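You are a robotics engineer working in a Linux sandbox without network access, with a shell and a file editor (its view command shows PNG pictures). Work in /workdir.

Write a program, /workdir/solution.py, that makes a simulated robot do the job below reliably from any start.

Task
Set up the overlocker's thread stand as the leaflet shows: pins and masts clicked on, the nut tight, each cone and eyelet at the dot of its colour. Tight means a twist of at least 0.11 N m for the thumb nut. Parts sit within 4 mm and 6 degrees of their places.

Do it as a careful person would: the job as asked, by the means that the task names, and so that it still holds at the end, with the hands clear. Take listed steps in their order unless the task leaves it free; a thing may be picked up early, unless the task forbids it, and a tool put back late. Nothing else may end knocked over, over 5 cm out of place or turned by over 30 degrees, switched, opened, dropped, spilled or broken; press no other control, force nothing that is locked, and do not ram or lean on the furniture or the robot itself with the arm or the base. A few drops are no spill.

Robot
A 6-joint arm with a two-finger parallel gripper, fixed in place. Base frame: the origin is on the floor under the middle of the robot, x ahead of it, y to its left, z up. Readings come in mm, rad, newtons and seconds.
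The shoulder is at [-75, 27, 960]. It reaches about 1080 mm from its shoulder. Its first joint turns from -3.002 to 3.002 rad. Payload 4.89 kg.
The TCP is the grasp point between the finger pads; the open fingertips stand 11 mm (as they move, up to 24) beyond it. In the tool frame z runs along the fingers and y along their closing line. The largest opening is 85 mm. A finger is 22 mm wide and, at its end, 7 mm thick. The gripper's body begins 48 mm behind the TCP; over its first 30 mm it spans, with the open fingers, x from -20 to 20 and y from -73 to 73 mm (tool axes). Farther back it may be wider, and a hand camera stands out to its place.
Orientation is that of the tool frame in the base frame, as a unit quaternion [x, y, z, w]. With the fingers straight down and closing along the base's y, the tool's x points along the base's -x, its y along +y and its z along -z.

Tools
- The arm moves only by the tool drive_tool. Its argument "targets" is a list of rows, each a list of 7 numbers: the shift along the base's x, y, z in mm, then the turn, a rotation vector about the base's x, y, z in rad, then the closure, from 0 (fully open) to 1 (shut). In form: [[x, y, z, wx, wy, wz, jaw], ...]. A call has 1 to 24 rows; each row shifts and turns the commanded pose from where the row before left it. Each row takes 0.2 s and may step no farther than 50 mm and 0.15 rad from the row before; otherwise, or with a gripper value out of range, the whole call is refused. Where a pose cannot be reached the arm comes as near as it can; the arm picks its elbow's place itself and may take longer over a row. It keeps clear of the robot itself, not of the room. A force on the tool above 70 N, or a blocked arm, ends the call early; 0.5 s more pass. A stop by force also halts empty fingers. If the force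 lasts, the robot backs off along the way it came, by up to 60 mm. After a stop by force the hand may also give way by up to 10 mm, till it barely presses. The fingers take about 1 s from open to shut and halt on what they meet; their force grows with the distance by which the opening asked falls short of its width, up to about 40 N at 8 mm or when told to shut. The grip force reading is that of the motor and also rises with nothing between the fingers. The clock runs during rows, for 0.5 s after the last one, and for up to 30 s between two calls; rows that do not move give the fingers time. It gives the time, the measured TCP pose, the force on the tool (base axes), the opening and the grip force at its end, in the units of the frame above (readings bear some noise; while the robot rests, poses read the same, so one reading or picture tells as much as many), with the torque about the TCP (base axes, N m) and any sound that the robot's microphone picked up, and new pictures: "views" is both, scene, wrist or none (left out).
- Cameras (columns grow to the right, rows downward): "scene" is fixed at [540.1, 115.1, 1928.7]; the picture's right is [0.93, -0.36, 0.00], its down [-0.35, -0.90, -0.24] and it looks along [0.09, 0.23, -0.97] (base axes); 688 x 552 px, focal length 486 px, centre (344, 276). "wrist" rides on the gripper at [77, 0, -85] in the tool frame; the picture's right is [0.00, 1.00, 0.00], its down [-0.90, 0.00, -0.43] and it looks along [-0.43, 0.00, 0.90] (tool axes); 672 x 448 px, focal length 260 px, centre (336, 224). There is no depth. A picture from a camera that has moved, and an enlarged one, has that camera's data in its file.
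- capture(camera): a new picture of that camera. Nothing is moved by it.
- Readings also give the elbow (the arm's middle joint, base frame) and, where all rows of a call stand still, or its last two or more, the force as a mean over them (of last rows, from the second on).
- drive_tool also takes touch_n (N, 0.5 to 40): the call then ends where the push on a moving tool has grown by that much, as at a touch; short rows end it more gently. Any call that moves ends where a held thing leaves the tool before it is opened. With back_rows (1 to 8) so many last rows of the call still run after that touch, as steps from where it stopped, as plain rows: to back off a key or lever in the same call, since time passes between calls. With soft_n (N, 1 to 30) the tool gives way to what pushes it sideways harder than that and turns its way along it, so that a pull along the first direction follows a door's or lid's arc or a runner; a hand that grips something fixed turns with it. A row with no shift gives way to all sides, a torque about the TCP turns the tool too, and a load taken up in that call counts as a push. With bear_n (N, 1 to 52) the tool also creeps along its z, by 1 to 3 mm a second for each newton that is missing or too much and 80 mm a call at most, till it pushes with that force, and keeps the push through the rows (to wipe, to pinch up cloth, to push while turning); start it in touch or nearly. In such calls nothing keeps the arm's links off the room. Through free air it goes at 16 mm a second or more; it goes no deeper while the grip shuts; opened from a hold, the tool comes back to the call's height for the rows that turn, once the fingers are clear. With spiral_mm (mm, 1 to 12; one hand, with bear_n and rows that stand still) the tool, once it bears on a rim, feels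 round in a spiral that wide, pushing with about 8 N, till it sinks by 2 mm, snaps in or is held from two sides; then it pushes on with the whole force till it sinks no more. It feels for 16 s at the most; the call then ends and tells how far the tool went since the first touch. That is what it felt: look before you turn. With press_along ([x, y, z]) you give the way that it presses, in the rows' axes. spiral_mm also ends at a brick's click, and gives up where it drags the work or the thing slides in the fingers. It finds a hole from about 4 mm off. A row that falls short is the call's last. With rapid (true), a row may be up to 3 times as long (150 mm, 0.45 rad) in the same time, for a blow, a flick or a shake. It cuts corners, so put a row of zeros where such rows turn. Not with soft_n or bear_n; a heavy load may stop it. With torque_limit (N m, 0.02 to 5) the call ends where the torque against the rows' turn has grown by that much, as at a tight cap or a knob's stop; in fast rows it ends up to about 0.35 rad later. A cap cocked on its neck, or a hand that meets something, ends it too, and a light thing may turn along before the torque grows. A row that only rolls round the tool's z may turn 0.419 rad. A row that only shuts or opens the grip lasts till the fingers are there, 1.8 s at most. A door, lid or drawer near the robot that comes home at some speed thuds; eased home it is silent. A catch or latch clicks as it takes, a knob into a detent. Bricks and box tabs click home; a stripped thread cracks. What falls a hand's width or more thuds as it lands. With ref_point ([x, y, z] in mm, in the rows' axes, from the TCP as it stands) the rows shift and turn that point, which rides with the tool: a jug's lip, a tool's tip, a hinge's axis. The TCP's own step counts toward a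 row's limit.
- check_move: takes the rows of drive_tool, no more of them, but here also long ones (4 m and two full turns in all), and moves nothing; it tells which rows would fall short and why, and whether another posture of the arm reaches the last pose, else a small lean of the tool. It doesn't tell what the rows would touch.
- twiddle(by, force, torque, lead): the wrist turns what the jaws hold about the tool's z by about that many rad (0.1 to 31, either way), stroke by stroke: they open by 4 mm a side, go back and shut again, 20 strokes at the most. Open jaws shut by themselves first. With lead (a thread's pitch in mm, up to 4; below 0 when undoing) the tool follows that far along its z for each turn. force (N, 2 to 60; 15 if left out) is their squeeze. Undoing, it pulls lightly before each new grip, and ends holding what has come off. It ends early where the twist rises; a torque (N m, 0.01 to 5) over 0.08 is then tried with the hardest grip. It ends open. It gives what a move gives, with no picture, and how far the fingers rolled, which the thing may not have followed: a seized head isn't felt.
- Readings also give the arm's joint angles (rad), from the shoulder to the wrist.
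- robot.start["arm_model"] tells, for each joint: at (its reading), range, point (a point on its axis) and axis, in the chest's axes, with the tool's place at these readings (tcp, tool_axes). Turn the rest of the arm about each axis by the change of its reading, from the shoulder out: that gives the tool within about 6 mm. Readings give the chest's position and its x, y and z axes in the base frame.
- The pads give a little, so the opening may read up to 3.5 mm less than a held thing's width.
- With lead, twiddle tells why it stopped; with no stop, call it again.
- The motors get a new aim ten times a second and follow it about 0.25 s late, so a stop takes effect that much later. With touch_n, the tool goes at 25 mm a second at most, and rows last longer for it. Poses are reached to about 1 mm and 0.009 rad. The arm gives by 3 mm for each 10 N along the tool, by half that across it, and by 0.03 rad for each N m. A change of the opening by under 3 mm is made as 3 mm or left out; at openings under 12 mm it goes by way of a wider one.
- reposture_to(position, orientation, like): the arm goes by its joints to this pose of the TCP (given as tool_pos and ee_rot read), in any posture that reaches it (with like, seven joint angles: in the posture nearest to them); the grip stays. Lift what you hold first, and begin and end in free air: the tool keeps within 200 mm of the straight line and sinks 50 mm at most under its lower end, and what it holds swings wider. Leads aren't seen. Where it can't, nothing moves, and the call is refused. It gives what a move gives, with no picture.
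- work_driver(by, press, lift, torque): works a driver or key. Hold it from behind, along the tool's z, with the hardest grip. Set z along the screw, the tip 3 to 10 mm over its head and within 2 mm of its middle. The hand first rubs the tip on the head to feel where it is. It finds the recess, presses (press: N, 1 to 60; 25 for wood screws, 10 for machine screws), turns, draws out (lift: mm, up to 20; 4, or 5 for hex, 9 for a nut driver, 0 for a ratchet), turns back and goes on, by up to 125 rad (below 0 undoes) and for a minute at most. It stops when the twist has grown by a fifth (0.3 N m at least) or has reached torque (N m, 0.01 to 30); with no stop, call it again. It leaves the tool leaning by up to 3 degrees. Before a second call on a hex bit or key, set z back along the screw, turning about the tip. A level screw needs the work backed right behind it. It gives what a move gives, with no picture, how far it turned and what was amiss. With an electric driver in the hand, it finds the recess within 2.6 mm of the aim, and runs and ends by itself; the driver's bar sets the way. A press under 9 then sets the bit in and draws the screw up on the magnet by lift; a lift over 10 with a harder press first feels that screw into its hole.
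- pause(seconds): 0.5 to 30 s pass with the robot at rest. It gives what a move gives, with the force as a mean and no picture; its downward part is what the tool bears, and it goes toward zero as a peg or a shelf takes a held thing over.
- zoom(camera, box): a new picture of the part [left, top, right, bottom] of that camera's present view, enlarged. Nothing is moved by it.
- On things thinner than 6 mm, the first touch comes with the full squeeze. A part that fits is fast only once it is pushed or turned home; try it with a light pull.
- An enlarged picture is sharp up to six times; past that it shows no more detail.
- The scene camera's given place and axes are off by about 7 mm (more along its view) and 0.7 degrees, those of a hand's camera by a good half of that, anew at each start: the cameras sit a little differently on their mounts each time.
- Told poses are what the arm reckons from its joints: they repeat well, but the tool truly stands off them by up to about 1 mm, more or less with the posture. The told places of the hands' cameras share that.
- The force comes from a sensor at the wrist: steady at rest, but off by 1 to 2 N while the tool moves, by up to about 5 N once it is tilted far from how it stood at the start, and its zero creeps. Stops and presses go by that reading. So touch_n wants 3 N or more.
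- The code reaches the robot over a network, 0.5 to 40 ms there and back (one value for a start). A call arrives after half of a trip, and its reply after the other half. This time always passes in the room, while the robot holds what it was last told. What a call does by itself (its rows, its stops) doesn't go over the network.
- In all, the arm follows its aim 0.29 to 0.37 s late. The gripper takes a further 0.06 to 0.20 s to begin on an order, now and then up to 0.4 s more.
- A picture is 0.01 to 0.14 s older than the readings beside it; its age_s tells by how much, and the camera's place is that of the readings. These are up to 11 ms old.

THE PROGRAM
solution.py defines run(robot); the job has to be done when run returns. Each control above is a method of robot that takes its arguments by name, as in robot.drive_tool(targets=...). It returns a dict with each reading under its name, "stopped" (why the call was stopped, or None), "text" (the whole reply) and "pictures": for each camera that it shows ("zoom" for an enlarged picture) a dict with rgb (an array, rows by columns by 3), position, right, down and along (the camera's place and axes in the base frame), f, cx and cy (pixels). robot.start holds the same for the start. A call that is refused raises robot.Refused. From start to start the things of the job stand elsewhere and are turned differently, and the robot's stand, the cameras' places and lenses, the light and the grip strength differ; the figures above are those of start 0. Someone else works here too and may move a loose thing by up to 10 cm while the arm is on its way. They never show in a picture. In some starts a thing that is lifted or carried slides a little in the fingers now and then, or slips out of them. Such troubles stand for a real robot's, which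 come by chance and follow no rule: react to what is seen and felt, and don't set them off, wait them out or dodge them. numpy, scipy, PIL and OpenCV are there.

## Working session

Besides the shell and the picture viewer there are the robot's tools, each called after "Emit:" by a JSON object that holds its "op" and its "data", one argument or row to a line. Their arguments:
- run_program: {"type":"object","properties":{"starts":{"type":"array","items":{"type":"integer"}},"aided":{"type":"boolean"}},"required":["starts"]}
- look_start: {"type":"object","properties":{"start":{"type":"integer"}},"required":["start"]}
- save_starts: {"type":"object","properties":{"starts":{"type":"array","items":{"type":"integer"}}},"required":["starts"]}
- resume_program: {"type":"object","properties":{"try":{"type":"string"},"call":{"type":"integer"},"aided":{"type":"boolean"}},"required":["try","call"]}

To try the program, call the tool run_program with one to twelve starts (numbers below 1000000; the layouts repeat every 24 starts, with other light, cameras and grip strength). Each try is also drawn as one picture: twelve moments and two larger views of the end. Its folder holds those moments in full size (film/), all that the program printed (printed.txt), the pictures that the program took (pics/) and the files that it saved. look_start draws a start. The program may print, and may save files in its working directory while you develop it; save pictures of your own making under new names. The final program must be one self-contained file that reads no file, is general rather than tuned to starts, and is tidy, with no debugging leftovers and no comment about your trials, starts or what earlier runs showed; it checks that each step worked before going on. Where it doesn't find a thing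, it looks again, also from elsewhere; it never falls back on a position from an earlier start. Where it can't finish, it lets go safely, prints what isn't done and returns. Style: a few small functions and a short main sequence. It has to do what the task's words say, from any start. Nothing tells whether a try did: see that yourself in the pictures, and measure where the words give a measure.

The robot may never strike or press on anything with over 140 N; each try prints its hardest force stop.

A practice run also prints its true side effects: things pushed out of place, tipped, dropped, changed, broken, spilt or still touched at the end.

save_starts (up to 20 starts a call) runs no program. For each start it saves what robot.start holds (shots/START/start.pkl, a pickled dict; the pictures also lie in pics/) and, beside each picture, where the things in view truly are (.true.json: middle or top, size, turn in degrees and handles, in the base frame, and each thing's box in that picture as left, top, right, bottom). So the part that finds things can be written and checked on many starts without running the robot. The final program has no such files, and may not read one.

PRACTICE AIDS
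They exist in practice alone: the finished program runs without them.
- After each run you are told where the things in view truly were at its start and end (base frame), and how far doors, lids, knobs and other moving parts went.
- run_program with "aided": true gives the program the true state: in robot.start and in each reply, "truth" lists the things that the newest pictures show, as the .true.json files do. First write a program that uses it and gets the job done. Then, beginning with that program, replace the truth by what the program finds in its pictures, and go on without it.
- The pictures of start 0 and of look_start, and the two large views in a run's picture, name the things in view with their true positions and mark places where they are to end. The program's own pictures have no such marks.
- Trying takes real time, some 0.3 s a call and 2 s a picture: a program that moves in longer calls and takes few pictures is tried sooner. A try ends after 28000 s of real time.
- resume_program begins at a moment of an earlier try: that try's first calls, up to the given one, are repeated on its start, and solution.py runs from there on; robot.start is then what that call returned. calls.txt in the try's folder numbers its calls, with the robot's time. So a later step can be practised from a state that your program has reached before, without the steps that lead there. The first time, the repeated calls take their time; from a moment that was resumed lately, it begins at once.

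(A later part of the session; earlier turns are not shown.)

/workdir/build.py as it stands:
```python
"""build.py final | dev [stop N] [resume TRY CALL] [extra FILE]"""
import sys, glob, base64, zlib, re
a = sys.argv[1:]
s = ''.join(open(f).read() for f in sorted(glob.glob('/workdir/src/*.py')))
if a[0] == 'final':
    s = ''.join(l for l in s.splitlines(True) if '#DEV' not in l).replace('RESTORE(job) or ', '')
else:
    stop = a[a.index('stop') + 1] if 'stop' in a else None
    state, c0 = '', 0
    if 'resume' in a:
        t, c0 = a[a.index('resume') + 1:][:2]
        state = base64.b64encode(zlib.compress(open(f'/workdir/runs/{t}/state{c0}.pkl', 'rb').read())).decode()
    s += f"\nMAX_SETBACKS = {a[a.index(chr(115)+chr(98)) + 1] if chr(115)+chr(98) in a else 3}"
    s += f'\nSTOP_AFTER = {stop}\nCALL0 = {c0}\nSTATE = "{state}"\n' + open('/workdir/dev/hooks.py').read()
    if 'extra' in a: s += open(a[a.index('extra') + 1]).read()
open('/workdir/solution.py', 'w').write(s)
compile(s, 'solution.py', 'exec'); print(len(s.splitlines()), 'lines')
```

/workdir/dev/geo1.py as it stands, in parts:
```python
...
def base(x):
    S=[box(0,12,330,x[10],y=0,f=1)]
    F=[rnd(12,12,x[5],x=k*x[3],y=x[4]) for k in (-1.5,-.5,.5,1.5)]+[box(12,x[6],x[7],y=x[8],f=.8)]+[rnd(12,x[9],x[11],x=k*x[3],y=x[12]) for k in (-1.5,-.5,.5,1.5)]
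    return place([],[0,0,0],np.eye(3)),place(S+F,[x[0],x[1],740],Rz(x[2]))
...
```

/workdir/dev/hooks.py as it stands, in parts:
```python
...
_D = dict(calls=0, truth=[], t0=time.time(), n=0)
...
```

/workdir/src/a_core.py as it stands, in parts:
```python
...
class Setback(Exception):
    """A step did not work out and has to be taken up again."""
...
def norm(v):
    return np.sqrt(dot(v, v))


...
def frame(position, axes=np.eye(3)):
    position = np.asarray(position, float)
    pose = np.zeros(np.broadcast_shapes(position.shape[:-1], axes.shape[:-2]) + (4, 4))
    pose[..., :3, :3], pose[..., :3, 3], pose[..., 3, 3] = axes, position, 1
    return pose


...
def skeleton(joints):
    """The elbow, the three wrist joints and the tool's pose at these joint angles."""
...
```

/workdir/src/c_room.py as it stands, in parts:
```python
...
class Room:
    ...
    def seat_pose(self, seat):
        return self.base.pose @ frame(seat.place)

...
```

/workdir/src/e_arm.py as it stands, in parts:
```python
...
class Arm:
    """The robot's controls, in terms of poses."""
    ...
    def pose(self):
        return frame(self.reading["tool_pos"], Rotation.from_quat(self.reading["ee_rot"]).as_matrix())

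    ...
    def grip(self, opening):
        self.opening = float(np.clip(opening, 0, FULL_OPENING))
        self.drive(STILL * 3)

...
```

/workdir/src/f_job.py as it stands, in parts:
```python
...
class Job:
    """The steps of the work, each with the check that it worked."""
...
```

Emit:
{"op": "run_program", "data": {
  "starts": [252,253,254,256,257,258,260,261]
}}

```text
start 252: the program ran to its end; ended at 1449 s after 631 calls; force stops 0; side effects: none; picture: runs/042_start252/film.png
truly, at the start (base frame, mm): thread stand base middle [590.0, 412.0, 756.0], turned -45.0 degrees; cone holder middle [760.0, 231.0, 756.0], turned 56.0 degrees; thread cone middle [341.0, 689.0, 795.0], turned -100.0 degrees; cone holder middle [803.0, -50.0, 756.0], turned -41.0 degrees; thread cone middle [361.0, 535.0, 795.0], turned -17.0 degrees; cone holder middle [682.0, 533.0, 756.0], turned -178.0 degrees; thread cone middle [587.0, 648.0, 795.0], turned -38.0 degrees; cone holder middle [775.0, 130.0, 756.0], turned 50.0 degrees; thread cone middle [189.0, 667.0, 795.0], turned -82.0 degrees; thread guide bar middle [563.0, 231.0, 746.0], turned -59.0 degrees; long mast middle [908.0, 248.0, 752.0], turned 100.0 degrees; mast extension middle [718.0, 104.0, 796.0], turned -39.0 degrees; spool pin middle [105.0, 562.0, 747.0], turned -66.0 degrees; spool pin middle [257.0, 560.0, 773.0], turned -73.0 degrees; spool pin middle [226.0, 474.0, 748.0], turned 163.0 degrees; spool pin middle [329.0, 410.0, 748.0], turned -156.0 degrees
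truly, at the end (base frame, mm): thread stand base middle [590.0, 412.0, 756.0], turned -45.0 degrees; cone holder middle [609.0, 376.0, 780.0], turned 41.0 degrees; thread cone middle [499.0, 487.0, 807.0], turned -145.0 degrees; cone holder middle [499.0, 486.0, 780.0], turned -25.0 degrees; thread cone middle [553.0, 432.0, 807.0], turned -47.0 degrees; cone holder middle [664.0, 320.0, 780.0], turned 166.0 degrees; thread cone middle [608.0, 376.0, 807.0], turned -68.0 degrees; cone holder middle [554.0, 431.0, 780.0], turned 65.0 degrees; thread cone middle [664.0, 322.0, 807.0], turned -127.0 degrees; thread guide bar middle [622.0, 444.0, 950.0], turned -45.0 degrees; long mast middle [627.0, 448.0, 815.0], turned -136.0 degrees; mast extension middle [627.0, 448.0, 911.0], turned 45.0 degrees; thumb nut middle [627.0, 448.0, 964.0], turned -77.0 degrees
6  1.85  2.76  1.52 -0.14] -> [ 0.26  0.54  1.84  2.72  1.48 -0.24]
   confirm blue cone 0.93 [0.02 0.67] 
   grip 48.1 slip [0.35 0.29 0.45] [-0.01  0.12 -0.17] force [-0.3, -0.1, 3.4]
   route 21 nodes of 2007 least 19 lows [ 43  52  62  39  48  56  33  41  48  56 127]
   hold 0.95 slide -0.6 202 [0. 0.]
   base 0.98 [0.45 1.18 0.12]
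   touch [ 0.74  0.34 -0.41] [0.1, -0.1, 1.1] [-0.03, 0.01, -0.02]
   base 0.98 [ 0.55 -0.19 -0.25]
   confirm blue cone 0.91 [-0.04  2.01] 
@call 569 clock 1323.8 real 2166 cpu 368
   examine red cone 0.94 [587.62 648.28 795.34] moved [-1.5  0.   0. ] 
   plan red cone cost 15 w 48 askew 0.0 up 1 seat True lean 20->20 q [ 0.72  0.84  1.31  2.5   1.55 -0.06] -> [0.42 0.52 1.87 2.74 1.63 0.16]
   confirm red cone 0.89 [0.78 1.18] 
   grip 48.1 slip [ 0.67 -0.45 -0.15] [-0.17 -0.02 -0.02] force [-0.2, 0.4, 1.3]
   route 15 nodes of 955 least 24 lows [ 44  44  66  86 102 114 123 127]
   hold 0.95 slide -0.5 201 [0. 0.]
   base 0.98 [-0.61 -0.33  0.19]
   touch [ 0.37  0.18 -0.33] [-1.1, 0.5, 1.4] [-0.09, -0.14, -0.06]
   base 0.98 [ 0.71 -0.15 -0.22]
   confirm red cone 0.86 [-0.63  1.39] 
@call 589 clock 1366.1 real 2220 cpu 379
   examine green cone 0.96 [361.62 536.78 795.34] moved [-1.5  0.   0. ] 
   plan green cone cost 15 w 48 askew 0.0 up 1 seat True lean 20->20 q [0.85 0.45 2.04 2.84 1.59 0.06] -> [0.55 0.51 1.89 2.73 1.67 0.28]
   confirm green cone 0.92 [0.93 1.12] 
   grip 48.5 slip [-0.82 -0.51  0.35] [-0.18 -0.41  0.19] force [-0.4, 0.4, 4.5]
   route 9 nodes of 399 least 19 lows [ 42  64  85 107 127]
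   hold 0.86 slide -0.7 201 [0. 0.]
   base 0.99 [-0.72 -0.41  0.13]
   touch [ 0.45  0.59 -0.31] [-1.5, 0.9, 1.1] [-0.14, -0.15, -0.08]
   base 0.98 [ 0.26 -0.12 -0.11]
   confirm green cone 0.86 [-0.47  1.13] 
@call 610 clock 1406.0 real 2270 cpu 388
   examine yellow cone 0.94 [341.56 689.68 795.34] moved [-3.  0.  0.] 
   plan yellow cone cost 15 w 48 askew 0.0 up 1 seat True lean 20->20 q [ 1.    0.67  1.64  2.66  1.55 -0.05] -> [0.69 0.51 1.87 2.71 1.71 0.41]
   confirm yellow cone 0.88 [0.49 1.31] 
   grip 48.1 slip [ 0.31  0.17 -0.15] [ 0.    0.05 -0.04] force [-1.2, -0.3, 1.5]
   route 12 nodes of 782 least 25 lows [43 63 49 65 79 90]
   hold 0.90 slide -0.6 200 [0. 0.]
   base 0.98 [-0.5  -0.27 -0.02]
   touch [-0.03  0.3  -0.58] [-1.3, 0.8, 1.5] [-0.07, -0.18, -0.06]
   base 0.98 [0.05 0.28 0.01]
   confirm yellow cone 0.83 [-0.33  0.86] 
The thread stand is set up.
end calls 631 real 2323 cpu 396 mem 526

start 253: the program ran to its end; ended at 1141 s after 555 calls; force stops 0; side effects: none; picture: runs/042_start253/film.png
truly, at the start (base frame, mm): thread stand base middle [593.0, 546.0, 756.0], turned -128.0 degrees; cone holder middle [1063.0, 131.0, 756.0], turned 85.0 degrees; thread cone middle [427.0, 823.0, 795.0], turned -154.0 degrees; cone holder middle [753.0, 376.0, 756.0], turned 53.0 degrees; thread cone middle [439.0, 674.0, 795.0], turned -17.0 degrees; cone holder middle [985.0, 39.0, 756.0], turned -160.0 degrees; thread cone middle [550.0, 754.0, 795.0], turned -135.0 degrees; cone holder middle [855.0, -13.0, 756.0], turned -93.0 degrees; thread cone middle [315.0, 752.0, 795.0], turned -41.0 degrees; thread guide bar middle [508.0, 309.0, 746.0], turned -44.0 degrees; long mast middle [939.0, 256.0, 752.0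], turned 97.0 degrees; mast extension middle [805.0, 191.0, 796.0], turned -16.0 degrees; spool pin middle [200.0, 637.0, 748.0], turned -177.0 degrees; spool pin middle [368.0, 591.0, 748.0], turned -113.0 degrees; spool pin middle [288.0, 516.0, 748.0], turned 160.0 degrees; spool pin middle [369.0, 451.0, 748.0], turned -168.0 degrees
truly, at the end (base frame, mm): thread stand base middle [593.0, 546.0, 756.0], turned -128.0 degrees; cone holder middle [510.0, 463.0, 780.0], turned 122.0 degrees; thread cone middle [656.0, 647.0, 807.0], turned 122.0 degrees; thread cone middle [606.0, 585.0, 807.0], turned -71.0 degrees; cone holder middle [559.0, 524.0, 780.0], turned -124.0 degrees; thread cone middle [558.0, 524.0, 807.0], turned 172.0 degrees; thread cone middle [510.0, 463.0, 807.0], turned -110.0 degrees; thread guide bar middle [627.0, 518.0, 950.0], turned -129.0 degrees; long mast middle [633.0, 514.0, 815.0], turned 52.0 degrees; mast extension middle [633.0, 514.0, 911.0], turned 51.0 degrees; spool pin middle [510.0, 462.0, 785.0], turned -38.0 degrees; thumb nut middle [633.0, 514.0, 964.0], turned -90.0 degrees
w 0.0 up 1 seat True lean 20->20 q [ 1.    0.99  1.01  2.35  1.55 -0.05] -> [0.76 1.05 0.81 2.   1.89 1.15]
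   confirm yellow cone 0.88 [0.31 0.31] 
   grip 48.0 slip [ 0.41 -0.13  0.39] [ 0.24 -0.05 -0.29] force [-1.4, 0.1, -0.7]
   route 11 nodes of 602 least 20 lows [ 43  54 132 149 169 127]
   hold 0.91 slide -0.2 223 [0. 0.]
   base 0.98 [-0.04  0.51 -0.18]
   touch [ 0.55  0.46 -0.09] [-1.2, 0.1, -1.3] [-0.02, -0.25, 0.02]
   base 0.98 [ 0.46 -0.17  0.32]
   confirm yellow cone 0.80 [-0.72  1.77] 
@call 492 clock 1013.1 real 1875 cpu 221
   examine green cone 0.96 [439.4  675.11 794.4 ] moved [ 0.  -1.5  0. ] 
   plan green cone cost 16 w 48 askew 0.0 up 1 seat True lean 20->20 q [0.9  0.73 1.53 2.61 1.61 0.11] -> [0.73 0.82 1.29 2.33 1.84 0.85]
   confirm green cone 0.93 [0.91 0.12] 
   grip 48.4 slip [ 0.   -0.67  0.19] [ 0.02 -0.18 -0.01] force [-1.1, 1.1, -0.4]
   route 7 nodes of 138 least 25 lows [ 42  65  94 127]
   hold 0.94 slide -0.1 223 [0. 0.]
   base 0.98 [-0.68 -0.1  -0.26]
   touch [ 0.24  0.07 -0.42] [-0.8, 0.2, -0.7] [-0.03, -0.17, 0.01]
   base 0.98 [ 0.96 -0.06  0.26]
   confirm green cone 0.87 [-1.22  0.62] 
@call 512 clock 1052.6 real 1930 cpu 229
   examine red cone 0.94 [549.39 753.48 794.4 ] moved [-1.5 -1.5  0. ] 
   plan red cone cost 16 w 48 askew 0.0 up 1 seat True lean 20->20 q [0.85 0.99 1.01 2.35 1.59 0.06] -> [0.71 0.66 1.58 2.48 1.83 0.83]
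   confirm red cone 0.91 [ 0.58 -0.6 ] 
   grip 48.4 slip [-0.04  0.2   0.29] [ 0.05  0.08 -0.08] force [-0.9, 0.1, -0.8]
   route 9 nodes of 310 least 21 lows [ 44  35  57  77 127]
   hold 0.92 slide -0.5 222 [0. 0.]
   base 0.98 [-0.85  0.1  -0.16]
   touch [ 0.69 -0.36 -0.38] [-1.8, 0.7, -0.7] [-0.03, -0.33, 0.0]
   base 0.98 [ 0.79 -0.21  0.16]
   confirm red cone 0.86 [-1.06  0.74] 
@call 534 clock 1096.7 real 1988 cpu 238
   examine blue cone 0.97 [314.78 753.84 794.4 ] moved [ 1.5 -1.5  0. ] 
   plan blue cone cost 16 w 48 askew 0.0 up 1 seat True lean 20->20 q [1.08 0.77 1.46 2.57 1.58 0.03] -> [0.69 0.52 1.84 2.6  1.83 0.8 ]
   confirm blue cone 0.93 [0.55 0.24] 
   grip 47.2 slip [-0.26 -0.4   0.09] [-0.19  0.05  0.3 ] force [-1.4, -0.1, -0.4]
   route 12 nodes of 624 least 22 lows [44 60 43 59 74 88]
   hold 0.89 slide -0.5 220 [0. 0.]
   base 0.98 [-0.16  0.05 -0.04]
   touch [ 0.52 -0.05 -0.28] [-1.1, 0.3, -1.2] [0.01, -0.31, -0.02]
   base 0.98 [0.08 0.17 0.02]
   confirm blue cone 0.89 [-0.07  0.55] 
The thread stand is set up.
end calls 555 real 2045 cpu 246 mem 509

start 254: the program ran to its end; ended at 1420 s after 668 calls; force stops 0; side effects: none; picture: runs/042_start254/film.png
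truly, at the start (base frame, mm): thread stand base middle [735.0, 383.0, 756.0], turned -33.0 degrees; cone holder middle [716.0, 137.0, 756.0], turned -120.0 degrees; thread cone middle [403.0, 654.0, 795.0], turned -32.0 degrees; cone holder middle [855.0, 102.0, 756.0], turned 78.0 degrees; thread cone middle [462.0, 369.0, 795.0], turned -77.0 degrees; cone holder middle [927.0, 185.0, 756.0], turned 17.0 degrees; thread cone middle [561.0, 583.0, 795.0], turned -48.0 degrees; cone holder middle [990.0, -84.0, 756.0], turned -107.0 degrees; thread cone middle [299.0, 595.0, 795.0], turned 160.0 degrees; thread guide bar middle [669.0, 51.0, 746.0], turned -40.0 degrees; long mast middle [1015.0, 177.0, 752.0], turned 45.0 degrees; mast extension middle [992.0, 32.0, 796.0], turned -40.0 degrees; spool pin middle [254.0, 528.0, 748.0], turned -169.0 degrees; spool pin middle [296.0, 435.0, 748.0], turned 135.0 degrees; spool pin middle [430.0, 524.0, 749.0], turned -40.0 degrees; spool pin middle [514.0, 242.0, 749.0], turned -60.0 degrees
truly, at the end (base frame, mm): thread stand base middle [735.0, 383.0, 756.0], turned -33.0 degrees; cone holder middle [826.0, 308.0, 780.0], turned -108.0 degrees; thread cone middle [631.0, 437.0, 807.0], turned -51.0 degrees; thread cone middle [696.0, 394.0, 807.0], turned -80.0 degrees; thread cone middle [760.0, 351.0, 807.0], turned -62.0 degrees; thread cone middle [825.0, 307.0, 807.0], turned 142.0 degrees; thread guide bar middle [759.0, 420.0, 950.0], turned -33.0 degrees; long mast middle [763.0, 426.0, 815.0], turned -123.0 degrees; mast extension middle [763.0, 426.0, 911.0], turned 56.0 degrees; thumb nut middle [763.0, 426.0, 964.0], turned 143.0 degrees
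.22] 0.13
      fit red cone 0.58 [523.62 574.03 743.95]
      sighting red [534.51 553.45 838.22] 0.12
      fit red cone 0.58 [524.13 573.15 743.91]
      sighting red [514.51 583.45 806.22] 0.12
      fit red cone 0.58 [524.51 573.44 744.03]
      on seat blue cone [0.88 0.83 0.88 0.8 ]
      on seat thumb nut [0.94 0.87 0.74]
      on seat cone holder [0.9]
      on seat cone holder [0.91 0.85]
      on seat cone holder [0.92]
   found red cone 0.83 [524.15 572.31 796.97] 0 
@call 605 clock 1293.2 real 2131 cpu 334
   examine red cone 0.94 [524.15 575.31 796.97] moved [0. 3. 0.] 
   plan red cone cost 15 w 48 askew 0.0 up 1 seat True lean 20->20 q [ 0.7   0.65  1.67  2.67  1.54 -0.08] -> [ 0.27  0.72  1.5   2.56  1.5  -0.18]
   confirm red cone 0.90 [0.5  0.38] 
   grip 48.0 slip [-0.17 -0.07  0.22] [ 0.11 -0.   -0.24] force [1.0, 0.0, -0.4]
   route 13 nodes of 823 least 21 lows [ 43  57  71  53  67  81 127]
   hold 0.95 slide -0.1 213 [0. 0.]
   base 0.98 [-0.33  0.17  0.26]
   touch [-0.05  0.12 -0.02] [0.3, -0.2, -0.2] [0.12, -0.01, 0.04]
   base 0.98 [ 0.59 -0.4  -0.18]
   confirm red cone 0.88 [-0.44  0.69] 
@call 627 clock 1337.9 real 2186 cpu 343
   examine green cone 0.97 [462.7  369.73 796.97] moved [0. 0. 0.] 
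   plan green cone cost 15 w 48 askew 0.0 up 1 seat True lean 20->20 q [ 0.49  0.33  2.24  2.93  1.56 -0.03] -> [ 0.36  0.65  1.63  2.63  1.54 -0.1 ]
   confirm green cone 0.89 [-0.37 -0.21] 
   grip 47.4 slip [ 0.16 -0.11 -0.48] [ 0.05 -0.   -0.23] force [0.2, -0.6, -0.6]
   route 8 nodes of 281 least 25 lows [ 44  65  88 114]
   hold 0.92 slide -0.5 212 [0. 0.]
   base 0.98 [-0.47  0.54 -0.17]
   touch [ 0.61  0.07 -0.38] [1.0, -0.3, 0.0] [0.15, 0.08, 0.04]
   base 0.98 [0.36 0.16 0.06]
   confirm green cone 0.84 [0.63 0.05] 
@call 647 clock 1375.4 real 2237 cpu 351
   examine yellow cone 0.92 [402.75 655.22 796.97] moved [ 1.5 -1.5  0. ] 
   plan yellow cone cost 15 w 48 askew 0.0 up 1 seat True lean 20->20 q [0.92 0.66 1.65 2.66 1.62 0.13] -> [0.47 0.6  1.72 2.67 1.57 0.  ]
   confirm yellow cone 0.87 [-0.45  0.21] 
   grip 47.4 slip [-0.46 -0.21 -0.68] [ 0.08 -0.2   0.4 ] force [0.6, -0.1, -0.7]
   route 13 nodes of 800 least 23 lows [ 45  61  44  58  72  84 127]
   hold 0.90 slide -0.3 212 [0. 0.]
   base 0.98 [0.32 0.38 0.06]
   touch [ 0.27  0.07 -0.35] [0.3, -0.3, -0.9] [0.1, 0.0, 0.03]
   base 0.98 [-0.03 -0.57 -0.05]
   confirm yellow cone 0.86 [0.92 0.43] 
The thread stand is set up.
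end calls 668 real 2291 cpu 359 mem 514

start 256: the program ran to its end; ended at 1281 s after 585 calls; force stops 0; side effects: none; picture: runs/042_start256/film.png
truly, at the start (base frame, mm): thread stand base middle [692.0, 460.0, 756.0], turned -45.0 degrees; cone holder middle [698.0, 86.0, 756.0], turned -44.0 degrees; thread cone middle [521.0, 843.0, 795.0], turned 61.0 degrees; cone holder middle [863.0, 259.0, 756.0], turned -121.0 degrees; thread cone middle [476.0, 630.0, 795.0], turned -5.0 degrees; cone holder middle [996.0, 115.0, 756.0], turned 62.0 degrees; thread cone middle [589.0, 742.0, 795.0], turned 173.0 degrees; cone holder middle [919.0, 176.0, 756.0], turned 102.0 degrees; thread cone middle [272.0, 678.0, 795.0], turned -46.0 degrees; thread guide bar middle [684.0, 238.0, 746.0], turned 142.0 degrees; long mast middle [1023.0, 223.0, 752.0], turned -29.0 degrees; mast extension middle [783.0, 91.0, 796.0], turned -30.0 degrees; spool pin middle [225.0, 610.0, 748.0], turned -147.0 degrees; spool pin middle [449.0, 510.0, 748.0], turned -148.0 degrees; spool pin middle [355.0, 485.0, 748.0], turned -150.0 degrees; spool pin middle [466.0, 337.0, 748.0], turned -39.0 degrees
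truly, at the end (base frame, mm): thread stand base middle [692.0, 460.0, 756.0], turned -45.0 degrees; cone holder middle [711.0, 422.0, 780.0], turned -44.0 degrees; thread cone middle [601.0, 533.0, 807.0], turned 20.0 degrees; cone holder middle [655.0, 477.0, 780.0], turned -136.0 degrees; thread cone middle [655.0, 477.0, 807.0], turned -32.0 degrees; cone holder middle [600.0, 533.0, 780.0], turned 62.0 degrees; thread cone middle [709.0, 423.0, 807.0], turned 143.0 degrees; cone holder middle [765.0, 367.0, 780.0], turned 118.0 degrees; thread cone middle [764.0, 368.0, 807.0], turned -75.0 degrees; thread guide bar middle [723.0, 491.0, 950.0], turned -45.0 degrees; long mast middle [728.0, 496.0, 815.0], turned -135.0 degrees; mast extension middle [728.0, 496.0, 911.0], turned 45.0 degrees; thumb nut middle [728.0, 496.0, 964.0], turned -103.0 degrees
>20 q [1.08 0.61 1.75 2.71 1.58 0.04] -> [ 0.29  0.74  1.46  2.54  1.49 -0.23]
   confirm blue cone 0.95 [0.21 0.19] 
   grip 47.2 slip [-0.2  -0.19  0.52] [-0.07  0.14  0.07] force [-1.0, -1.7, 0.1]
   route 21 nodes of 1588 least 19 lows [ 43  51  59  36  44  52  61  37  46  55 128]
   hold 0.96 slide -0.2 218 [0. 0.]
   base 0.98 [0.58 0.17 0.41]
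   touch [-0.62  0.08  0.05] [-0.4, -1.9, 0.3] [0.28, -0.17, 0.07]
   base 0.98 [ 0.16  0.71 -0.24]
   confirm blue cone 0.90 [-0.29 -0.16] 
@call 523 clock 1155.5 real 1996 cpu 270
   examine red cone 0.87 [588.77 743.5  796.17] moved [0. 0. 0.] 
   plan red cone cost 15 w 48 askew 0.0 up 1 seat True lean 20->20 q [0.81 1.02 0.95 2.32 1.58 0.02] -> [0.42 0.71 1.52 2.57 1.62 0.14]
   confirm red cone 0.90 [ 0.01 -0.33] 
   grip 48.1 slip [ 0.51  0.04 -0.08] [-0.08 -0.24  0.01] force [-1.0, -2.1, 0.4]
   route 22 nodes of 1034 least 20 lows [44 44 44 44 61 45 59 39 50 58 96]
   hold 0.94 slide -0.2 221 [0. 0.]
   base 0.97 [-0.14 -0.07  0.24]
   touch [ 0.45  0.08 -0.04] [-0.7, -2.6, 0.3] [0.38, -0.16, 0.1]
   base 0.98 [ 0.99  0.22 -0.38]
   confirm red cone 0.87 [-1.11  0.3 ] 
@call 544 clock 1199.9 real 2054 cpu 279
   examine green cone 0.96 [475.57 630.65 796.17] moved [3. 0. 0.] 
   plan green cone cost 15 w 48 askew 0.0 up 1 seat True lean 20->20 q [0.81 0.69 1.6  2.64 1.58 0.03] -> [0.53 0.69 1.55 2.58 1.66 0.25]
   confirm green cone 0.92 [0.78 0.48] 
   grip 47.5 slip [-0.74 -0.36  0.22] [-0.21  0.11 -0.16] force [-0.8, -2.0, 1.0]
   route 10 nodes of 516 least 24 lows [44 64 51 70 87]
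   hold 0.91 slide -5.9 214 [0. 0.]
   base 0.98 [-0.04 -0.56  0.17]
   touch [0.04 0.19 0.38] [-0.6, -2.1, 0.4] [0.35, -0.2, 0.08]
   base 0.98 [ 0.26  0.32 -0.17]
   confirm green cone 0.85 [-0.57 -0.82] 
@call 564 clock 1239.5 real 2109 cpu 287
   examine yellow cone 0.87 [519.88 845.13 796.17] moved [0. 0. 0.] 
   plan yellow cone cost 15 w 48 askew 0.0 up 1 seat True lean 20->20 q [ 0.92  1.18  0.63  2.15  1.53 -0.12] -> [0.64 0.69 1.55 2.57 1.7  0.36]
   confirm yellow cone 0.90 [-0.33 -1.09] 
   grip 48.3 slip [-0.67  0.08  0.32] [ 0.13 -0.13 -0.16] force [-0.4, -2.0, 0.8]
   route 15 nodes of 943 least 25 lows [ 43  63  48  64  45  54  61 127]
   hold 0.92 slide -2.6 218 [0. 0.]
   base 0.98 [0.01 0.27 0.01]
   touch [0.41 0.62 0.32] [-1.3, -2.5, 0.0] [0.34, -0.19, 0.09]
   base 0.98 [-0.15  0.15  0.  ]
   confirm yellow cone 0.83 [ 0.85 -0.09] 
The thread stand is set up.
end calls 585 real 2161 cpu 294 mem 515

start 257: the program ran to its end; ended at 1218 s after 546 calls; force stops 0; side effects: none; picture: runs/042_start257/film.png
truly, at the start (base frame, mm): thread stand base middle [707.0, 515.0, 756.0], turned -43.0 degrees; cone holder middle [762.0, 278.0, 756.0], turned 129.0 degrees; thread cone middle [466.0, 937.0, 795.0], turned 129.0 degrees; cone holder middle [845.0, -23.0, 756.0], turned 171.0 degrees; thread cone middle [482.0, 612.0, 795.0], turned -49.0 degrees; cone holder middle [743.0, 144.0, 756.0], turned -54.0 degrees; thread cone middle [483.0, 772.0, 795.0], turned 152.0 degrees; cone holder middle [1007.0, 194.0, 756.0], turned -127.0 degrees; thread cone middle [370.0, 715.0, 795.0], turned -103.0 degrees; thread guide bar middle [597.0, 264.0, 746.0], turned 127.0 degrees; long mast middle [841.0, 249.0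, 752.0], turned -136.0 degrees; mast extension middle [767.0, 85.0, 796.0], turned -40.0 degrees; spool pin middle [152.0, 748.0, 748.0], turned -176.0 degrees; spool pin middle [292.0, 635.0, 748.0], turned -136.0 degrees; spool pin middle [273.0, 535.0, 748.0], turned -128.0 degrees; spool pin middle [332.0, 483.0, 749.0], turned -167.0 degrees
truly, at the end (base frame, mm): thread stand base middle [686.0, 502.0, 756.0], turned -42.0 degrees; cone holder middle [707.0, 465.0, 780.0], turned 101.0 degrees; thread cone middle [592.0, 571.0, 807.0], turned 71.0 degrees; cone holder middle [764.0, 413.0, 780.0], turned -156.0 degrees; thread cone middle [649.0, 518.0, 807.0], turned -77.0 degrees; cone holder middle [649.0, 518.0, 780.0], turned -129.0 degrees; thread cone middle [706.0, 466.0, 807.0], turned 125.0 degrees; cone holder middle [591.0, 571.0, 780.0], turned -34.0 degrees; thread cone middle [764.0, 413.0, 807.0], turned -131.0 degrees; thread guide bar middle [716.0, 534.0, 950.0], turned -43.0 degrees; long mast middle [720.0, 539.0, 815.0], turned -43.0 degrees; mast extension middle [720.0, 539.0, 911.0], turned 47.0 degrees; thumb nut middle [720.0, 539.0, 964.0], turned -29.0 degrees
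[ 0.98  0.73  1.52  2.6   1.55 -0.06] -> [ 0.34  0.78  1.39  2.51  1.5  -0.21]
   confirm blue cone 0.93 [-0.46  0.57] 
   grip 47.1 slip [-0.06  0.23  0.07] [-0.13 -0.13 -0.24] force [-0.1, -0.9, 0.5]
   route 18 nodes of 1166 least 22 lows [48 58 35 45 54 64 41 50 91]
   hold 0.93 slide -0.3 203 [0. 0.]
   base 0.98 [1.1  0.81 0.29]
   touch [ 0.27 -0.19 -0.02] [0.2, -0.5, 0.7] [0.05, 0.01, 0.03]
   base 0.98 [ 0.5   0.09 -0.13]
   confirm blue cone 0.92 [0.79 0.39] 
@call 483 clock 1083.7 real 1870 cpu 241
   examine red cone 0.86 [483.31 772.6  795.42] moved [-1.5  1.5  0. ] 
   plan red cone cost 15 w 48 askew 0.0 up 1 seat True lean 20->20 q [0.93 0.95 1.1  2.39 1.62 0.14] -> [0.47 0.76 1.44 2.54 1.63 0.16]
   confirm red cone 0.90 [0.2  0.51] 
   grip 47.1 slip [-0.44 -0.03  0.17] [ 0.04 -0.17 -0.12] force [0.4, -0.6, 0.7]
   route 17 nodes of 945 least 20 lows [ 43  43  58  41  54  35  46  55 127]
   hold 0.91 slide -0.0 202 [0. 0.]
   base 0.98 [-0.74 -0.    0.07]
   touch [ 0.54  0.25 -0.12] [0.2, -0.5, 0.6] [0.05, -0.03, 0.01]
   base 0.98 [ 0.62 -0.1  -0.18]
   confirm red cone 0.85 [-0.2  0.8] 
@call 504 clock 1127.4 real 1929 cpu 250
   examine green cone 0.95 [481.88 612.3  795.42] moved [ 1.5 -1.5  0. ] 
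   plan green cone cost 15 w 48 askew 0.0 up 1 seat True lean 20->20 q [0.79 0.67 1.65 2.66 1.57 0.  ] -> [0.58 0.74 1.47 2.54 1.66 0.26]
   confirm green cone 0.91 [0.65 0.91] 
   grip 48.3 slip [ 0.64 -0.07  0.47] [ 0.27  0.19 -0.19] force [0.1, -0.9, 0.7]
   route 9 nodes of 321 least 25 lows [ 41  63  85 106 127]
   hold 0.89 slide 0.5 204 [0. 0.]
   base 0.98 [-0.55 -0.2   0.12]
   touch [ 0.5   0.14 -0.04] [0.4, -1.3, 0.1] [0.17, 0.01, 0.06]
   base 0.98 [ 0.4   0.02 -0.13]
   confirm green cone 0.83 [0.38 0.08] 
@call 524 clock 1168.2 real 1981 cpu 260
   examine yellow cone 0.92 [467.58 935.9  795.42] moved [-1.5 -1.5  0. ] 
   plan yellow cone cost 65 w 48 askew 0.0 up 1 seat True lean 30->30 q [ 0.99  1.34  0.39  2.23  1.41 -0.28] -> [0.71 0.74 1.58 2.8  1.77 0.36]
   confirm yellow cone 0.83 [-0.61  0.36] 
   grip 48.3 slip [ 0.28 -0.01  0.15] [-0.02 -0.26 -0.05] force [0.3, -1.5, 1.2]
   route 17 nodes of 1055 least 11 lows [ 43  59  43  57  37  48  56  61 127]
   hold 0.92 slide 0.3 215 [0. 0.]
   base 0.98 [ 0.02 -0.09  0.07]
   touch [0.11 0.25 0.18] [0.6, -0.6, 0.7] [0.02, 0.06, 0.03]
   base 0.98 [-0.09 -0.17 -0.03]
   confirm yellow cone 0.85 [1.6  0.44] 
The thread stand is set up.
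end calls 546 real 2037 cpu 266 mem 526

start 258: the program ran to its end; ended at 1590 s after 704 calls; force stops 0; side effects: none; picture: runs/042_start258/film.png
truly, at the start (base frame, mm): thread stand base middle [668.0, 536.0, 756.0], turned 131.0 degrees; cone holder middle [480.0, 458.0, 756.0], turned 83.0 degrees; thread cone middle [393.0, 858.0, 795.0], turned 66.0 degrees; cone holder middle [852.0, 55.0, 756.0], turned -72.0 degrees; thread cone middle [473.0, 677.0, 795.0], turned -42.0 degrees; cone holder middle [817.0, 348.0, 756.0], turned 82.0 degrees; thread cone middle [671.0, 767.0, 795.0], turned 18.0 degrees; cone holder middle [879.0, 434.0, 756.0], turned 144.0 degrees; thread cone middle [377.0, 719.0, 795.0], turned -22.0 degrees; thread guide bar middle [687.0, 213.0, 746.0], turned 123.0 degrees; long mast middle [883.0, 306.0, 752.0], turned -134.0 degrees; mast extension middle [879.0, 183.0, 796.0], turned -58.0 degrees; spool pin middle [228.0, 743.0, 748.0], turned -102.0 degrees; spool pin middle [303.0, 630.0, 748.0], turned 102.0 degrees; spool pin middle [359.0, 541.0, 748.0], turned -97.0 degrees; spool pin middle [394.0, 609.0, 749.0], turned -152.0 degrees
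truly, at the end (base frame, mm): thread stand base middle [668.0, 536.0, 756.0], turned 131.0 degrees; thread cone middle [755.0, 455.0, 807.0], turned 92.0 degrees; thread cone middle [704.0, 515.0, 807.0], turned -98.0 degrees; thread cone middle [653.0, 574.0, 807.0], turned -137.0 degrees; thread cone middle [602.0, 634.0, 807.0], turned 18.0 degrees; thread guide bar middle [635.0, 508.0, 950.0], turned 131.0 degrees; long mast middle [630.0, 503.0, 815.0], turned -49.0 degrees; mast extension middle [630.0, 503.0, 911.0], turned -50.0 degrees; thumb nut middle [630.0, 503.0, 964.0], turned 56.0 degrees
ft the tool; the commanded pose is now the measured one None
Setback: the arm stopped short (stopped in row 10: the held thing left the tool; the commanded pose is now the measured one).
   last: clock: 1415.8 | tool_pos: [493.2, 471.2, 896.2] | ee_rot: [0.725, -0.688, -0.004, -0.04] | ft_force: [-0.8, 0.9, 1.1] | ft_torque: [-0.11, -0.15, -0.02] | gripper_width: 14.4 | gripper_force: 1.3 | joint angles: [0.607, 0.435, 0.0, 1.719, 2.231, 1.548, -1.016] | elbow: [203.1, 108.1, 1344.9] | joints allow a turn abo
   found green cone 0.84 [482.33 420.83 766.97] 97 
@call 643 clock 1424.5 real 2429 cpu 359
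   examine green cone 0.91 [482.33 420.83 766.97] moved [0. 0. 0.] 
   plan green cone cost 285 w 48 askew 0.0 up 1 seat False lean 47->50 q [0.16 0.64 2.21 2.94 0.76 1.69] -> [ 0.54  0.67  2.24  3.77  1.45 -0.1 ]
   confirm green cone 0.92 [0.01 0.09] 
   base in []
   grip 47.5 slip [ 0.33  0.07 -0.1 ] [-0.1   0.04  0.14] force [-3.0, 2.6, -0.3]
   route 10 nodes of 200 least 18 lows [20 28 41 46 45]
   down [0.75 0.48 0.38]
@call 658 clock 1466.4 real 2480 cpu 364
   base in []
   examine green cone 0.96 [495.65 453.39 795.38] moved [0. 0. 0.] 
   plan green cone cost 70 w 45 askew 0.0 up 1 seat True lean 15->15 q [ 0.58  0.45  1.94  2.65  1.54 -0.12] -> [ 0.49  1.12  0.51  1.38  1.49 -2.85]
   confirm green cone 0.85 [0.79 0.74] 
   grip 44.1 slip [ 0.07  0.09 -0.  ] [-0.41  0.16  0.21] force [-1.1, 0.4, 0.1]
   route 19 nodes of 787 least 20 lows [ 43  47  53  60  36  44  51  59  67 107]
   hold 0.93 slide -0.4 188 [0. 0.]
   base 0.98 [ 0.21  0.48 -0.03]
   touch [ 0.14  0.19 -0.39] [-0.6, -0.2, 0.5] [0.04, -0.14, -0.02]
   base 0.97 [-0.09 -0.01  0.13]
   confirm green cone 0.91 [-0.17 -1.05] 
   base in [0.5]
@call 681 clock 1525.4 real 2564 cpu 386
   examine yellow cone 0.83 [394.78 858.61 795.38] moved [-1.5 -1.5  0. ] 
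   plan yellow cone cost 33 w 53 askew 0.0 up 1 seat True lean 20->20 q [0.96 1.19 0.58 1.84 1.23 1.76] -> [0.35 1.16 0.54 1.42 1.35 0.66]
   confirm yellow cone 0.91 [-0.6   0.67] 
   base in [0.43]
   grip 52.4 slip [-0.04 -0.7   0.79] [ 0.07  0.06 -0.16] force [-1.2, 0.4, 0.1]
   route 26 nodes of 1254 least 19 lows [51 54 58 62 35 40 46 51 58 32 40 75 75]
   hold 0.92 slide 0.3 171 [0. 0.]
   base 0.97 [ 0.51 -0.82  0.01]
   touch [-0.19 -0.85  0.25] [-1.0, 0.6, 1.0] [-0.1, -0.16, -0.01]
   base 0.98 [-0.07  1.05 -0.17]
   confirm yellow cone 0.87 [-0.36 -1.21] 
The thread stand is set up.
end calls 704 real 2650 cpu 401 mem 518

start 260: the program ran to its end; ended at 1102 s after 533 calls; force stops 0; side effects: none; picture: runs/042_start260/film.png
truly, at the start (base frame, mm): thread stand base middle [547.0, 590.0, 756.0], turned -135.0 degrees; cone holder middle [819.0, 126.0, 756.0], turned -132.0 degrees; thread cone middle [249.0, 927.0, 795.0], turned 56.0 degrees; cone holder middle [680.0, 509.0, 756.0], turned 69.0 degrees; thread cone middle [361.0, 727.0, 795.0], turned -140.0 degrees; cone holder middle [831.0, 417.0, 756.0], turned -145.0 degrees; thread cone middle [489.0, 799.0, 795.0], turned 23.0 degrees; cone holder middle [813.0, 280.0, 756.0], turned 21.0 degrees; thread cone middle [209.0, 816.0, 795.0], turned 59.0 degrees; thread guide bar middle [605.0, 326.0, 746.0], turned -90.0 degrees; long mast middle [902.0, 334.0, 752.0], turned -13.0 degrees; mast extension middle [716.0, 229.0, 796.0], turned -79.0 degrees; spool pin middle [130.0, 717.0, 748.0], turned -149.0 degrees; spool pin middle [276.0, 758.0, 748.0], turned 172.0 degrees; spool pin middle [222.0, 658.0, 749.0], turned -137.0 degrees; spool pin middle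 [408.0, 436.0, 749.0], turned 121.0 degrees
truly, at the end (base frame, mm): thread stand base middle [547.0, 590.0, 756.0], turned -135.0 degrees; cone holder middle [566.0, 628.0, 780.0], turned -87.0 degrees; thread cone middle [621.0, 682.0, 807.0], turned -48.0 degrees; thread cone middle [564.0, 627.0, 807.0], turned 145.0 degrees; cone holder middle [455.0, 517.0, 780.0], turned -160.0 degrees; thread cone middle [510.0, 573.0, 807.0], turned -52.0 degrees; cone holder middle [510.0, 573.0, 780.0], turned 52.0 degrees; thread cone middle [454.0, 517.0, 807.0], turned -31.0 degrees; thread guide bar middle [578.0, 560.0, 950.0], turned -135.0 degrees; long mast middle [583.0, 554.0, 815.0], turned -135.0 degrees; mast extension middle [583.0, 554.0, 911.0], turned -45.0 degrees; thumb nut middle [583.0, 554.0, 964.0], turned -73.0 degrees
0->20 q [ 1.22  1.12  0.75  2.22  1.54 -0.08] -> [0.83 1.11 0.67 1.86 1.91 1.33]
   confirm yellow cone 0.87 [-0.25  0.64] 
   grip 47.6 slip [-0.01  0.    0.21] [-0.03  0.11 -0.08] force [-0.1, 1.2, -0.2]
   route 16 nodes of 951 least 16 lows [ 42  49  57  67  78 122 136 119]
   hold 0.83 slide 1.7 195 [0. 0.]
   base 0.98 [-0.24 -1.02 -0.31]
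   touch [1.06 0.47 1.66] [1.9, 0.9, -0.1] [-0.06, 0.2, -0.09]
   base 0.97 [ 0.32 -0.05  0.38]
   confirm yellow cone 0.93 [0.62 0.32] 
@call 469 clock 966.5 real 1813 cpu 234
   examine green cone 0.96 [360.98 727.55 795.88] moved [1.5 0.  0. ] 
   plan green cone cost 16 w 48 askew 0.0 up 1 seat True lean 20->20 q [ 1.    0.75  1.49  2.59  1.56 -0.04] -> [0.82 0.84 1.21 2.23 1.88 1.05]
   confirm green cone 0.92 [-0.68 -0.3 ] 
   grip 47.6 slip [ 0.25 -0.17  0.51] [-0.1  -0.   -0.06] force [0.3, 1.3, 0.0]
   route 9 nodes of 241 least 25 lows [ 42  56  76  99 127]
   hold 0.85 slide 1.3 194 [0. 0.]
   base 0.98 [-0.07  0.16 -0.17]
   touch [-0.87 -0.06  1.16] [1.6, 1.5, 0.6] [-0.09, 0.14, -0.1]
   base 0.98 [ 0.11 -0.12  0.12]
   confirm green cone 0.84 [-1.72  0.13] 
@call 489 clock 1008.2 real 1872 cpu 242
   base in [0.49]
   examine red cone 0.92 [487.95 798.99 795.88] moved [ 0.  -1.5  0. ] 
   plan red cone cost 16 w 48 askew 0.0 up 1 seat True lean 20->20 q [ 0.92  1.01  0.98  2.33  1.53 -0.12] -> [0.82 0.69 1.51 2.37 1.88 1.06]
   confirm red cone 0.89 [ 0.49 -1.86] 
   grip 48.1 slip [-0.06  0.52  0.31] [ 0.03 -0.19 -0.17] force [0.4, 1.2, 0.5]
   route 9 nodes of 347 least 25 lows [ 43  62  51  72 128]
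   hold 0.86 slide 1.3 197 [0. 0.]
   base 0.98 [-0.28  0.23 -0.06]
   touch [0.23 0.11 1.35] [1.2, 1.0, 0.6] [-0.12, 0.12, -0.09]
   base 0.98 [ 0.21 -0.13  0.07]
   confirm red cone 0.86 [-0.72  1.09] 
@call 510 clock 1053.0 real 1936 cpu 252
   examine blue cone 0.97 [208.12 816.1  795.88] moved [ 3. -3.  0.] 
   plan blue cone cost 16 w 48 askew 0.0 up 1 seat True lean 20->20 q [ 1.22  0.83  1.33  2.51  1.54 -0.08] -> [0.83 0.54 1.77 2.48 1.88 1.06]
   confirm blue cone 0.94 [ 0.76 -0.12] 
   grip 47.3 slip [-0.07 -0.98  0.41] [-0.16  0.28 -0.06] force [0.0, 1.1, -0.5]
   route 14 nodes of 771 least 22 lows [43 55 35 48 61 74 88]
   hold 0.86 slide 1.1 192 [0. 0.]
   base 0.98 [-0.1  -0.08 -0.05]
   touch [-0.14  0.28  1.09] [1.3, 0.7, 0.5] [-0.05, 0.21, -0.08]
   base 0.98 [-0.12 -0.05  0.  ]
   confirm blue cone 0.87 [-1.39  0.61] 
The thread stand is set up.
end calls 533 real 1999 cpu 260 mem 500

start 261: the program ran to its end; ended at 1154 s after 541 calls; force stops 0; side effects: none; picture: runs/042_start261/film.png
truly, at the start (base frame, mm): thread stand base middle [521.0, 588.0, 756.0], turned 44.0 degrees; cone holder middle [687.0, 465.0, 756.0], turned -119.0 degrees; thread cone middle [289.0, 817.0, 795.0], turned -13.0 degrees; cone holder middle [743.0, 285.0, 756.0], turned -12.0 degrees; thread cone middle [342.0, 636.0, 795.0], turned 65.0 degrees; cone holder middle [797.0, 403.0, 756.0], turned 179.0 degrees; thread cone middle [423.0, 747.0, 795.0], turned -13.0 degrees; cone holder middle [578.0, 437.0, 756.0], turned 103.0 degrees; thread cone middle [228.0, 712.0, 795.0], turned 54.0 degrees; thread guide bar middle [584.0, 213.0, 746.0], turned -41.0 degrees; long mast middle [1017.0, 239.0, 752.0], turned -41.0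 degrees; mast extension middle [868.0, 211.0, 796.0], turned -53.0 degrees; spool pin middle [157.0, 618.0, 748.0], turned -111.0 degrees; spool pin middle [199.0, 648.0, 773.0], turned -36.0 degrees; spool pin middle [214.0, 586.0, 748.0], turned 170.0 degrees; spool pin middle [274.0, 554.0, 749.0], turned -150.0 degrees
truly, at the end (base frame, mm): thread stand base middle [521.0, 589.0, 756.0], turned 44.0 degrees; cone holder middle [502.0, 552.0, 780.0], turned -104.0 degrees; thread cone middle [447.0, 499.0, 807.0], turned 32.0 degrees; cone holder middle [559.0, 606.0, 780.0], turned 18.0 degrees; thread cone middle [504.0, 551.0, 807.0], turned 109.0 degrees; cone holder middle [447.0, 498.0, 780.0], turned -151.0 degrees; thread cone middle [560.0, 606.0, 807.0], turned 81.0 degrees; cone holder middle [614.0, 661.0, 780.0], turned 118.0 degrees; thread cone middle [616.0, 660.0, 807.0], turned 115.0 degrees; thread guide bar middle [491.0, 620.0, 950.0], turned 45.0 degrees; long mast middle [486.0, 625.0, 815.0], turned -135.0 degrees; mast extension middle [486.0, 625.0, 911.0], turned -45.0 degrees; thumb nut middle [486.0, 625.0, 964.0], turned -86.0 degrees
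[0.74 1.15] 
   grip 48.4 slip [-0.16 -0.3   0.1 ] [-0.11 -0.4  -0.22] force [0.0, -0.4, 0.3]
   route 25 nodes of 1938 least 17 lows [ 41  44  46  51  59  36  45  56  36  49  56  63 127]
   hold 0.87 slide -0.3 218 [0. 0.]
   base 0.98 [ 0.84 -1.32  0.27]
   touch [ 0.36  0.27 -0.14] [-0.8, -0.2, -0.1] [0.07, -0.07, -0.02]
   base 0.98 [-0.07  0.82 -0.33]
   confirm blue cone 0.81 [ 1.79 -1.77] 
@call 478 clock 1005.1 real 1772 cpu 237
   base in []
   examine red cone 0.95 [493.39 802.92 795.29] moved [ 1.5 -1.5  0. ] 
   plan red cone cost 17 w 48 askew 0.0 up 1 seat True lean 20->20 q [0.99 1.09 0.79 2.15 1.8  0.7 ] -> [ 0.61  0.76  1.36  2.24  1.24 -1.2 ]
   confirm red cone 0.89 [ 0.12 -0.42] 
   grip 48.4 slip [-0.08  0.03 -0.2 ] [0.01 0.13 0.07] force [0.5, 0.3, 0.6]
   route 30 nodes of 1336 least 16 lows [ 50  50  50  50  52  58  66  45  55  67  80 127 127 127 127]
   hold 0.92 slide -0.0 218 [0. 0.]
   base 0.97 [-0.01  0.31  0.09]
   touch [ 0.52  0.28 -0.23] [0.1, -0.4, 0.5] [0.0, 0.06, 0.03]
   base 0.98 [-0.07  0.15 -0.11]
   confirm red cone 0.89 [ 1.27 -0.37] 
@call 500 clock 1058.6 real 1841 cpu 248
   examine green cone 0.97 [343.   636.94 795.29] moved [-1.5  0.   0. ] 
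   plan green cone cost 16 w 48 askew 0.0 up 1 seat True lean 20->20 q [ 0.95  0.59  1.8   2.73  1.54 -0.09] -> [ 0.59  0.61  1.64  2.36  1.24 -1.22]
   confirm green cone 0.93 [0.27 0.94] 
   grip 48.4 slip [-0.32 -0.1  -0.2 ] [-0.19 -0.06 -0.07] force [-0.1, -0.3, 0.5]
   route 17 nodes of 1022 least 19 lows [ 42  42  51  62  44  59  76  95 127]
   hold 0.90 slide -0.3 218 [0. 0.]
   base 0.98 [-0.35  0.45  0.05]
   touch [-0.16  0.32 -0.32] [0.0, -1.1, 0.5] [0.09, 0.0, 0.0]
   base 0.98 [-0.37  0.11 -0.11]
   confirm green cone 0.82 [ 1.68 -1.33] 
@call 520 clock 1103.9 real 1904 cpu 259
   examine yellow cone 0.91 [288.53 818.79 795.29] moved [0. 0. 0.] 
   plan yellow cone cost 16 w 48 askew 0.0 up 1 seat True lean 20->20 q [1.15 0.88 1.24 2.46 1.61 0.09] -> [ 0.56  0.46  1.89  2.46  1.24 -1.25]
   confirm yellow cone 0.87 [-0.53 -0.29] 
   grip 47.2 slip [-0.16 -0.23  0.  ] [ 0.16 -0.27  0.08] force [-0.3, -0.6, 0.4]
   route 18 nodes of 1638 least 20 lows [ 44  55  33  43  54  64  73 114 123]
   hold 0.95 slide -0.2 216 [0. 0.]
   base 0.98 [-0.21  0.73  0.06]
   touch [ 0.18  0.48 -0.21] [0.2, -0.6, 0.3] [0.11, 0.04, 0.02]
   base 0.98 [ 0.08  0.1  -0.01]
   confirm yellow cone 0.85 [0.58 0.34] 
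The thread stand is set up.
end calls 541 real 1966 cpu 269 mem 514
```

```bash
cd /workdir; mkdir -p bak/src_042 && cp src/*.py bak/src_042/; grep -n "Setback\|Traceback\|Error" runs/042_*/printed.txt | cut -c1-150; grep -n "   ! " runs/042_*/printed.txt | grep -v "held thing left" | cut -c1-200; cat dev/inject.py; cat dev/offset.py; grep -n "@call" runs/042_start253/printed.txt | tail -9
```

```text
runs/042_start252/printed.txt:175:Setback: the cone holder is not where it should be.
runs/042_start254/printed.txt:50:Setback: the arm stopped short (stopped in row 21: the held thing left the tool; the commanded pose is now the measur
runs/042_start254/printed.txt:81:Setback: the arm stopped short (stopped in row 15: the held thing left the tool; the commanded pose is now the measur
runs/042_start254/printed.txt:308:Setback: the arm stopped short (stopped in row 5: the held thing left the tool; the commanded pose is now the measur
runs/042_start256/printed.txt:84:Setback: the arm stopped short (stopped in row 7: the held thing left the tool; the commanded pose is now the measure
runs/042_start258/printed.txt:37:Setback: the arm stopped short (stopped in row 18: the held thing left the tool; the commanded pose is now the measur
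runs/042_start258/printed.txt:82:Setback: the arm stopped short (stopped in row 22: the held thing left the tool; the commanded pose is now the measur
runs/042_start258/printed.txt:270:Setback: the arm stopped short (stopped in row 15: the held thing left the tool; the commanded pose is now the measu
runs/042_start258/printed.txt:349:Setback: the arm stopped short (stopped in row 10: the held thing left the tool; the commanded pose is now the measu
runs/042_start261/printed.txt:41:Setback: something has been moved.

# ---- practice only: let go of parts on the way to their seats
REAL_CAP = 4200
_approach, _follow, _checkpoint = Job.approach, Arm.follow, CHECKPOINT
def approach(self, seat, hover):
    rng = _D.setdefault('rng', np.random.default_rng(int(abs(self.room.base.pose[0, 3]) * 1000)))
    if seat not in _D.setdefault('dropped', []):
        _D['dropped'].append(seat)
        if rng.random() < {PIN: .2, HOLDER: .17, MAST: .4, EXTENSION: .4, BAR: .45, NUT: .5}.get(seat.part, .35): _D['drop'] = rng.uniform(.03, .9)
    return _approach(self, seat, hover)
def follow(self, path, strides):
    share = _D.pop('drop', None)
    if share is None: return _follow(self, path, strides)
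    p = skeleton(path)[-1][:, :3, 3]; gone = np.cumsum(norm(np.diff(p, axis=0)))
    n = max(int((gone < share * gone[-1]).sum()), 2)
    _follow(self, path[:n], strides[:n])
    self.grip(self.width + 10); self.grip(0)
    print(f"   INJECTED drop at share {share:.2f} at {self.pose[:3, 3]}")
    _follow(self, path[n - 1:], strides[n - 1:])
Job.approach, Arm.follow = approach, follow
def CHECKPOINT(job):
    _checkpoint(job)
    if time.time() - _D['t0'] > REAL_CAP: raise SystemExit

_mb = Job.measure_base
_OFF = iter([(3.2, 1.5)] * 3 + [(-1.0, 3.6)] * 3 + [(-2.8, -2.4)] * 3 + [(2.5, -2.5)] * 30)
_cur = {}
def _measure_base(self, view):
    _mb(self, view)
    if self.held:
        off = _cur.setdefault(self.held.part.name, [(3.2, 1.5), (-1.0, 3.4), (-2.6, -2.2), (2.4, -2.4)][len(_cur) % 4])
        self.room.move_base(frame([*off, 0]) @ self.room.base.pose)
Job.measure_base = _measure_base
170:@call 287 clock 631.0 real 1095 cpu 185
177:@call 301 clock 662.0 real 1129 cpu 189
190:@call 321 clock 697.7 real 1174 cpu 194
203:@call 341 clock 734.3 real 1219 cpu 199
215:@call 360 clock 771.4 real 1266 cpu 209
254:@call 472 clock 975.0 real 1821 cpu 215
265:@call 492 clock 1013.1 real 1875 cpu 221
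276:@call 512 clock 1052.6 real 1930 cpu 229
287:@call 534 clock 1096.7 real 1988 cpu 238
```

```bash
cd /workdir && cat > dev/inject2.py <<'E'

# ---- practice only: let go of parts late on the way to their seats
REAL_CAP = 1500
_approach, _follow, _checkpoint = Job.approach, Arm.follow, CHECKPOINT
def approach(self, seat, hover):
    rng = _D.setdefault('rng', np.random.default_rng(int(abs(self.room.base.pose[0, 3]) * 1000) + SEED))
    n = _D.setdefault('tries', {}); n[seat] = n.get(seat, 0) + 1
    if WRONG and seat.covered and not _D.get('wrong'):
        other = [s for s in self.room.open_seats if s is not seat][0]
        _D['wrong'] = True
        _approach(self, other, frame((self.room.seat_pose(other) - self.room.seat_pose(seat))[:3, 3]) @ hover)
        self.arm.grip(self.arm.width + 10); self.arm.grip(0)
        print("   INJECTED drop on wrong seat")
        raise Setback("injected")
    if n[seat] <= DROPS and (seat.covered if ONLY is None else seat.part.name in ONLY): _D['drop'] = rng.uniform(*SHARES)
    return _approach(self, seat, hover)
def follow(self, path, strides):
    share = _D.pop('drop', None)
    if share is None: return _follow(self, path, strides)
    p = skeleton(path)[-1][:, :3, 3]; gone = np.cumsum(norm(np.diff(p, axis=0)))
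    n = max(int((gone < share * gone[-1]).sum()), 2)
    _follow(self, path[:n], strides[:n])
    self.grip(self.width + 10); self.grip(0)
    print(f"   INJECTED drop at share {share:.2f} at {self.pose[:3, 3]} call {_D['calls']}")
    raise Setback("injected")
Job.approach, Arm.follow = approach, follow
def CHECKPOINT(job):
    _checkpoint(job)
    if time.time() - _D['t0'] > REAL_CAP: raise SystemExit
E
(cat dev/inject2.py; echo 'SEED, WRONG, DROPS, ONLY, SHARES = 0, True, 0, None, (0.6, 0.97)') > dev/x.py
python3 build.py dev sb 25 resume 042_start253 472 extra dev/x.py
```

```text
2313 lines
```

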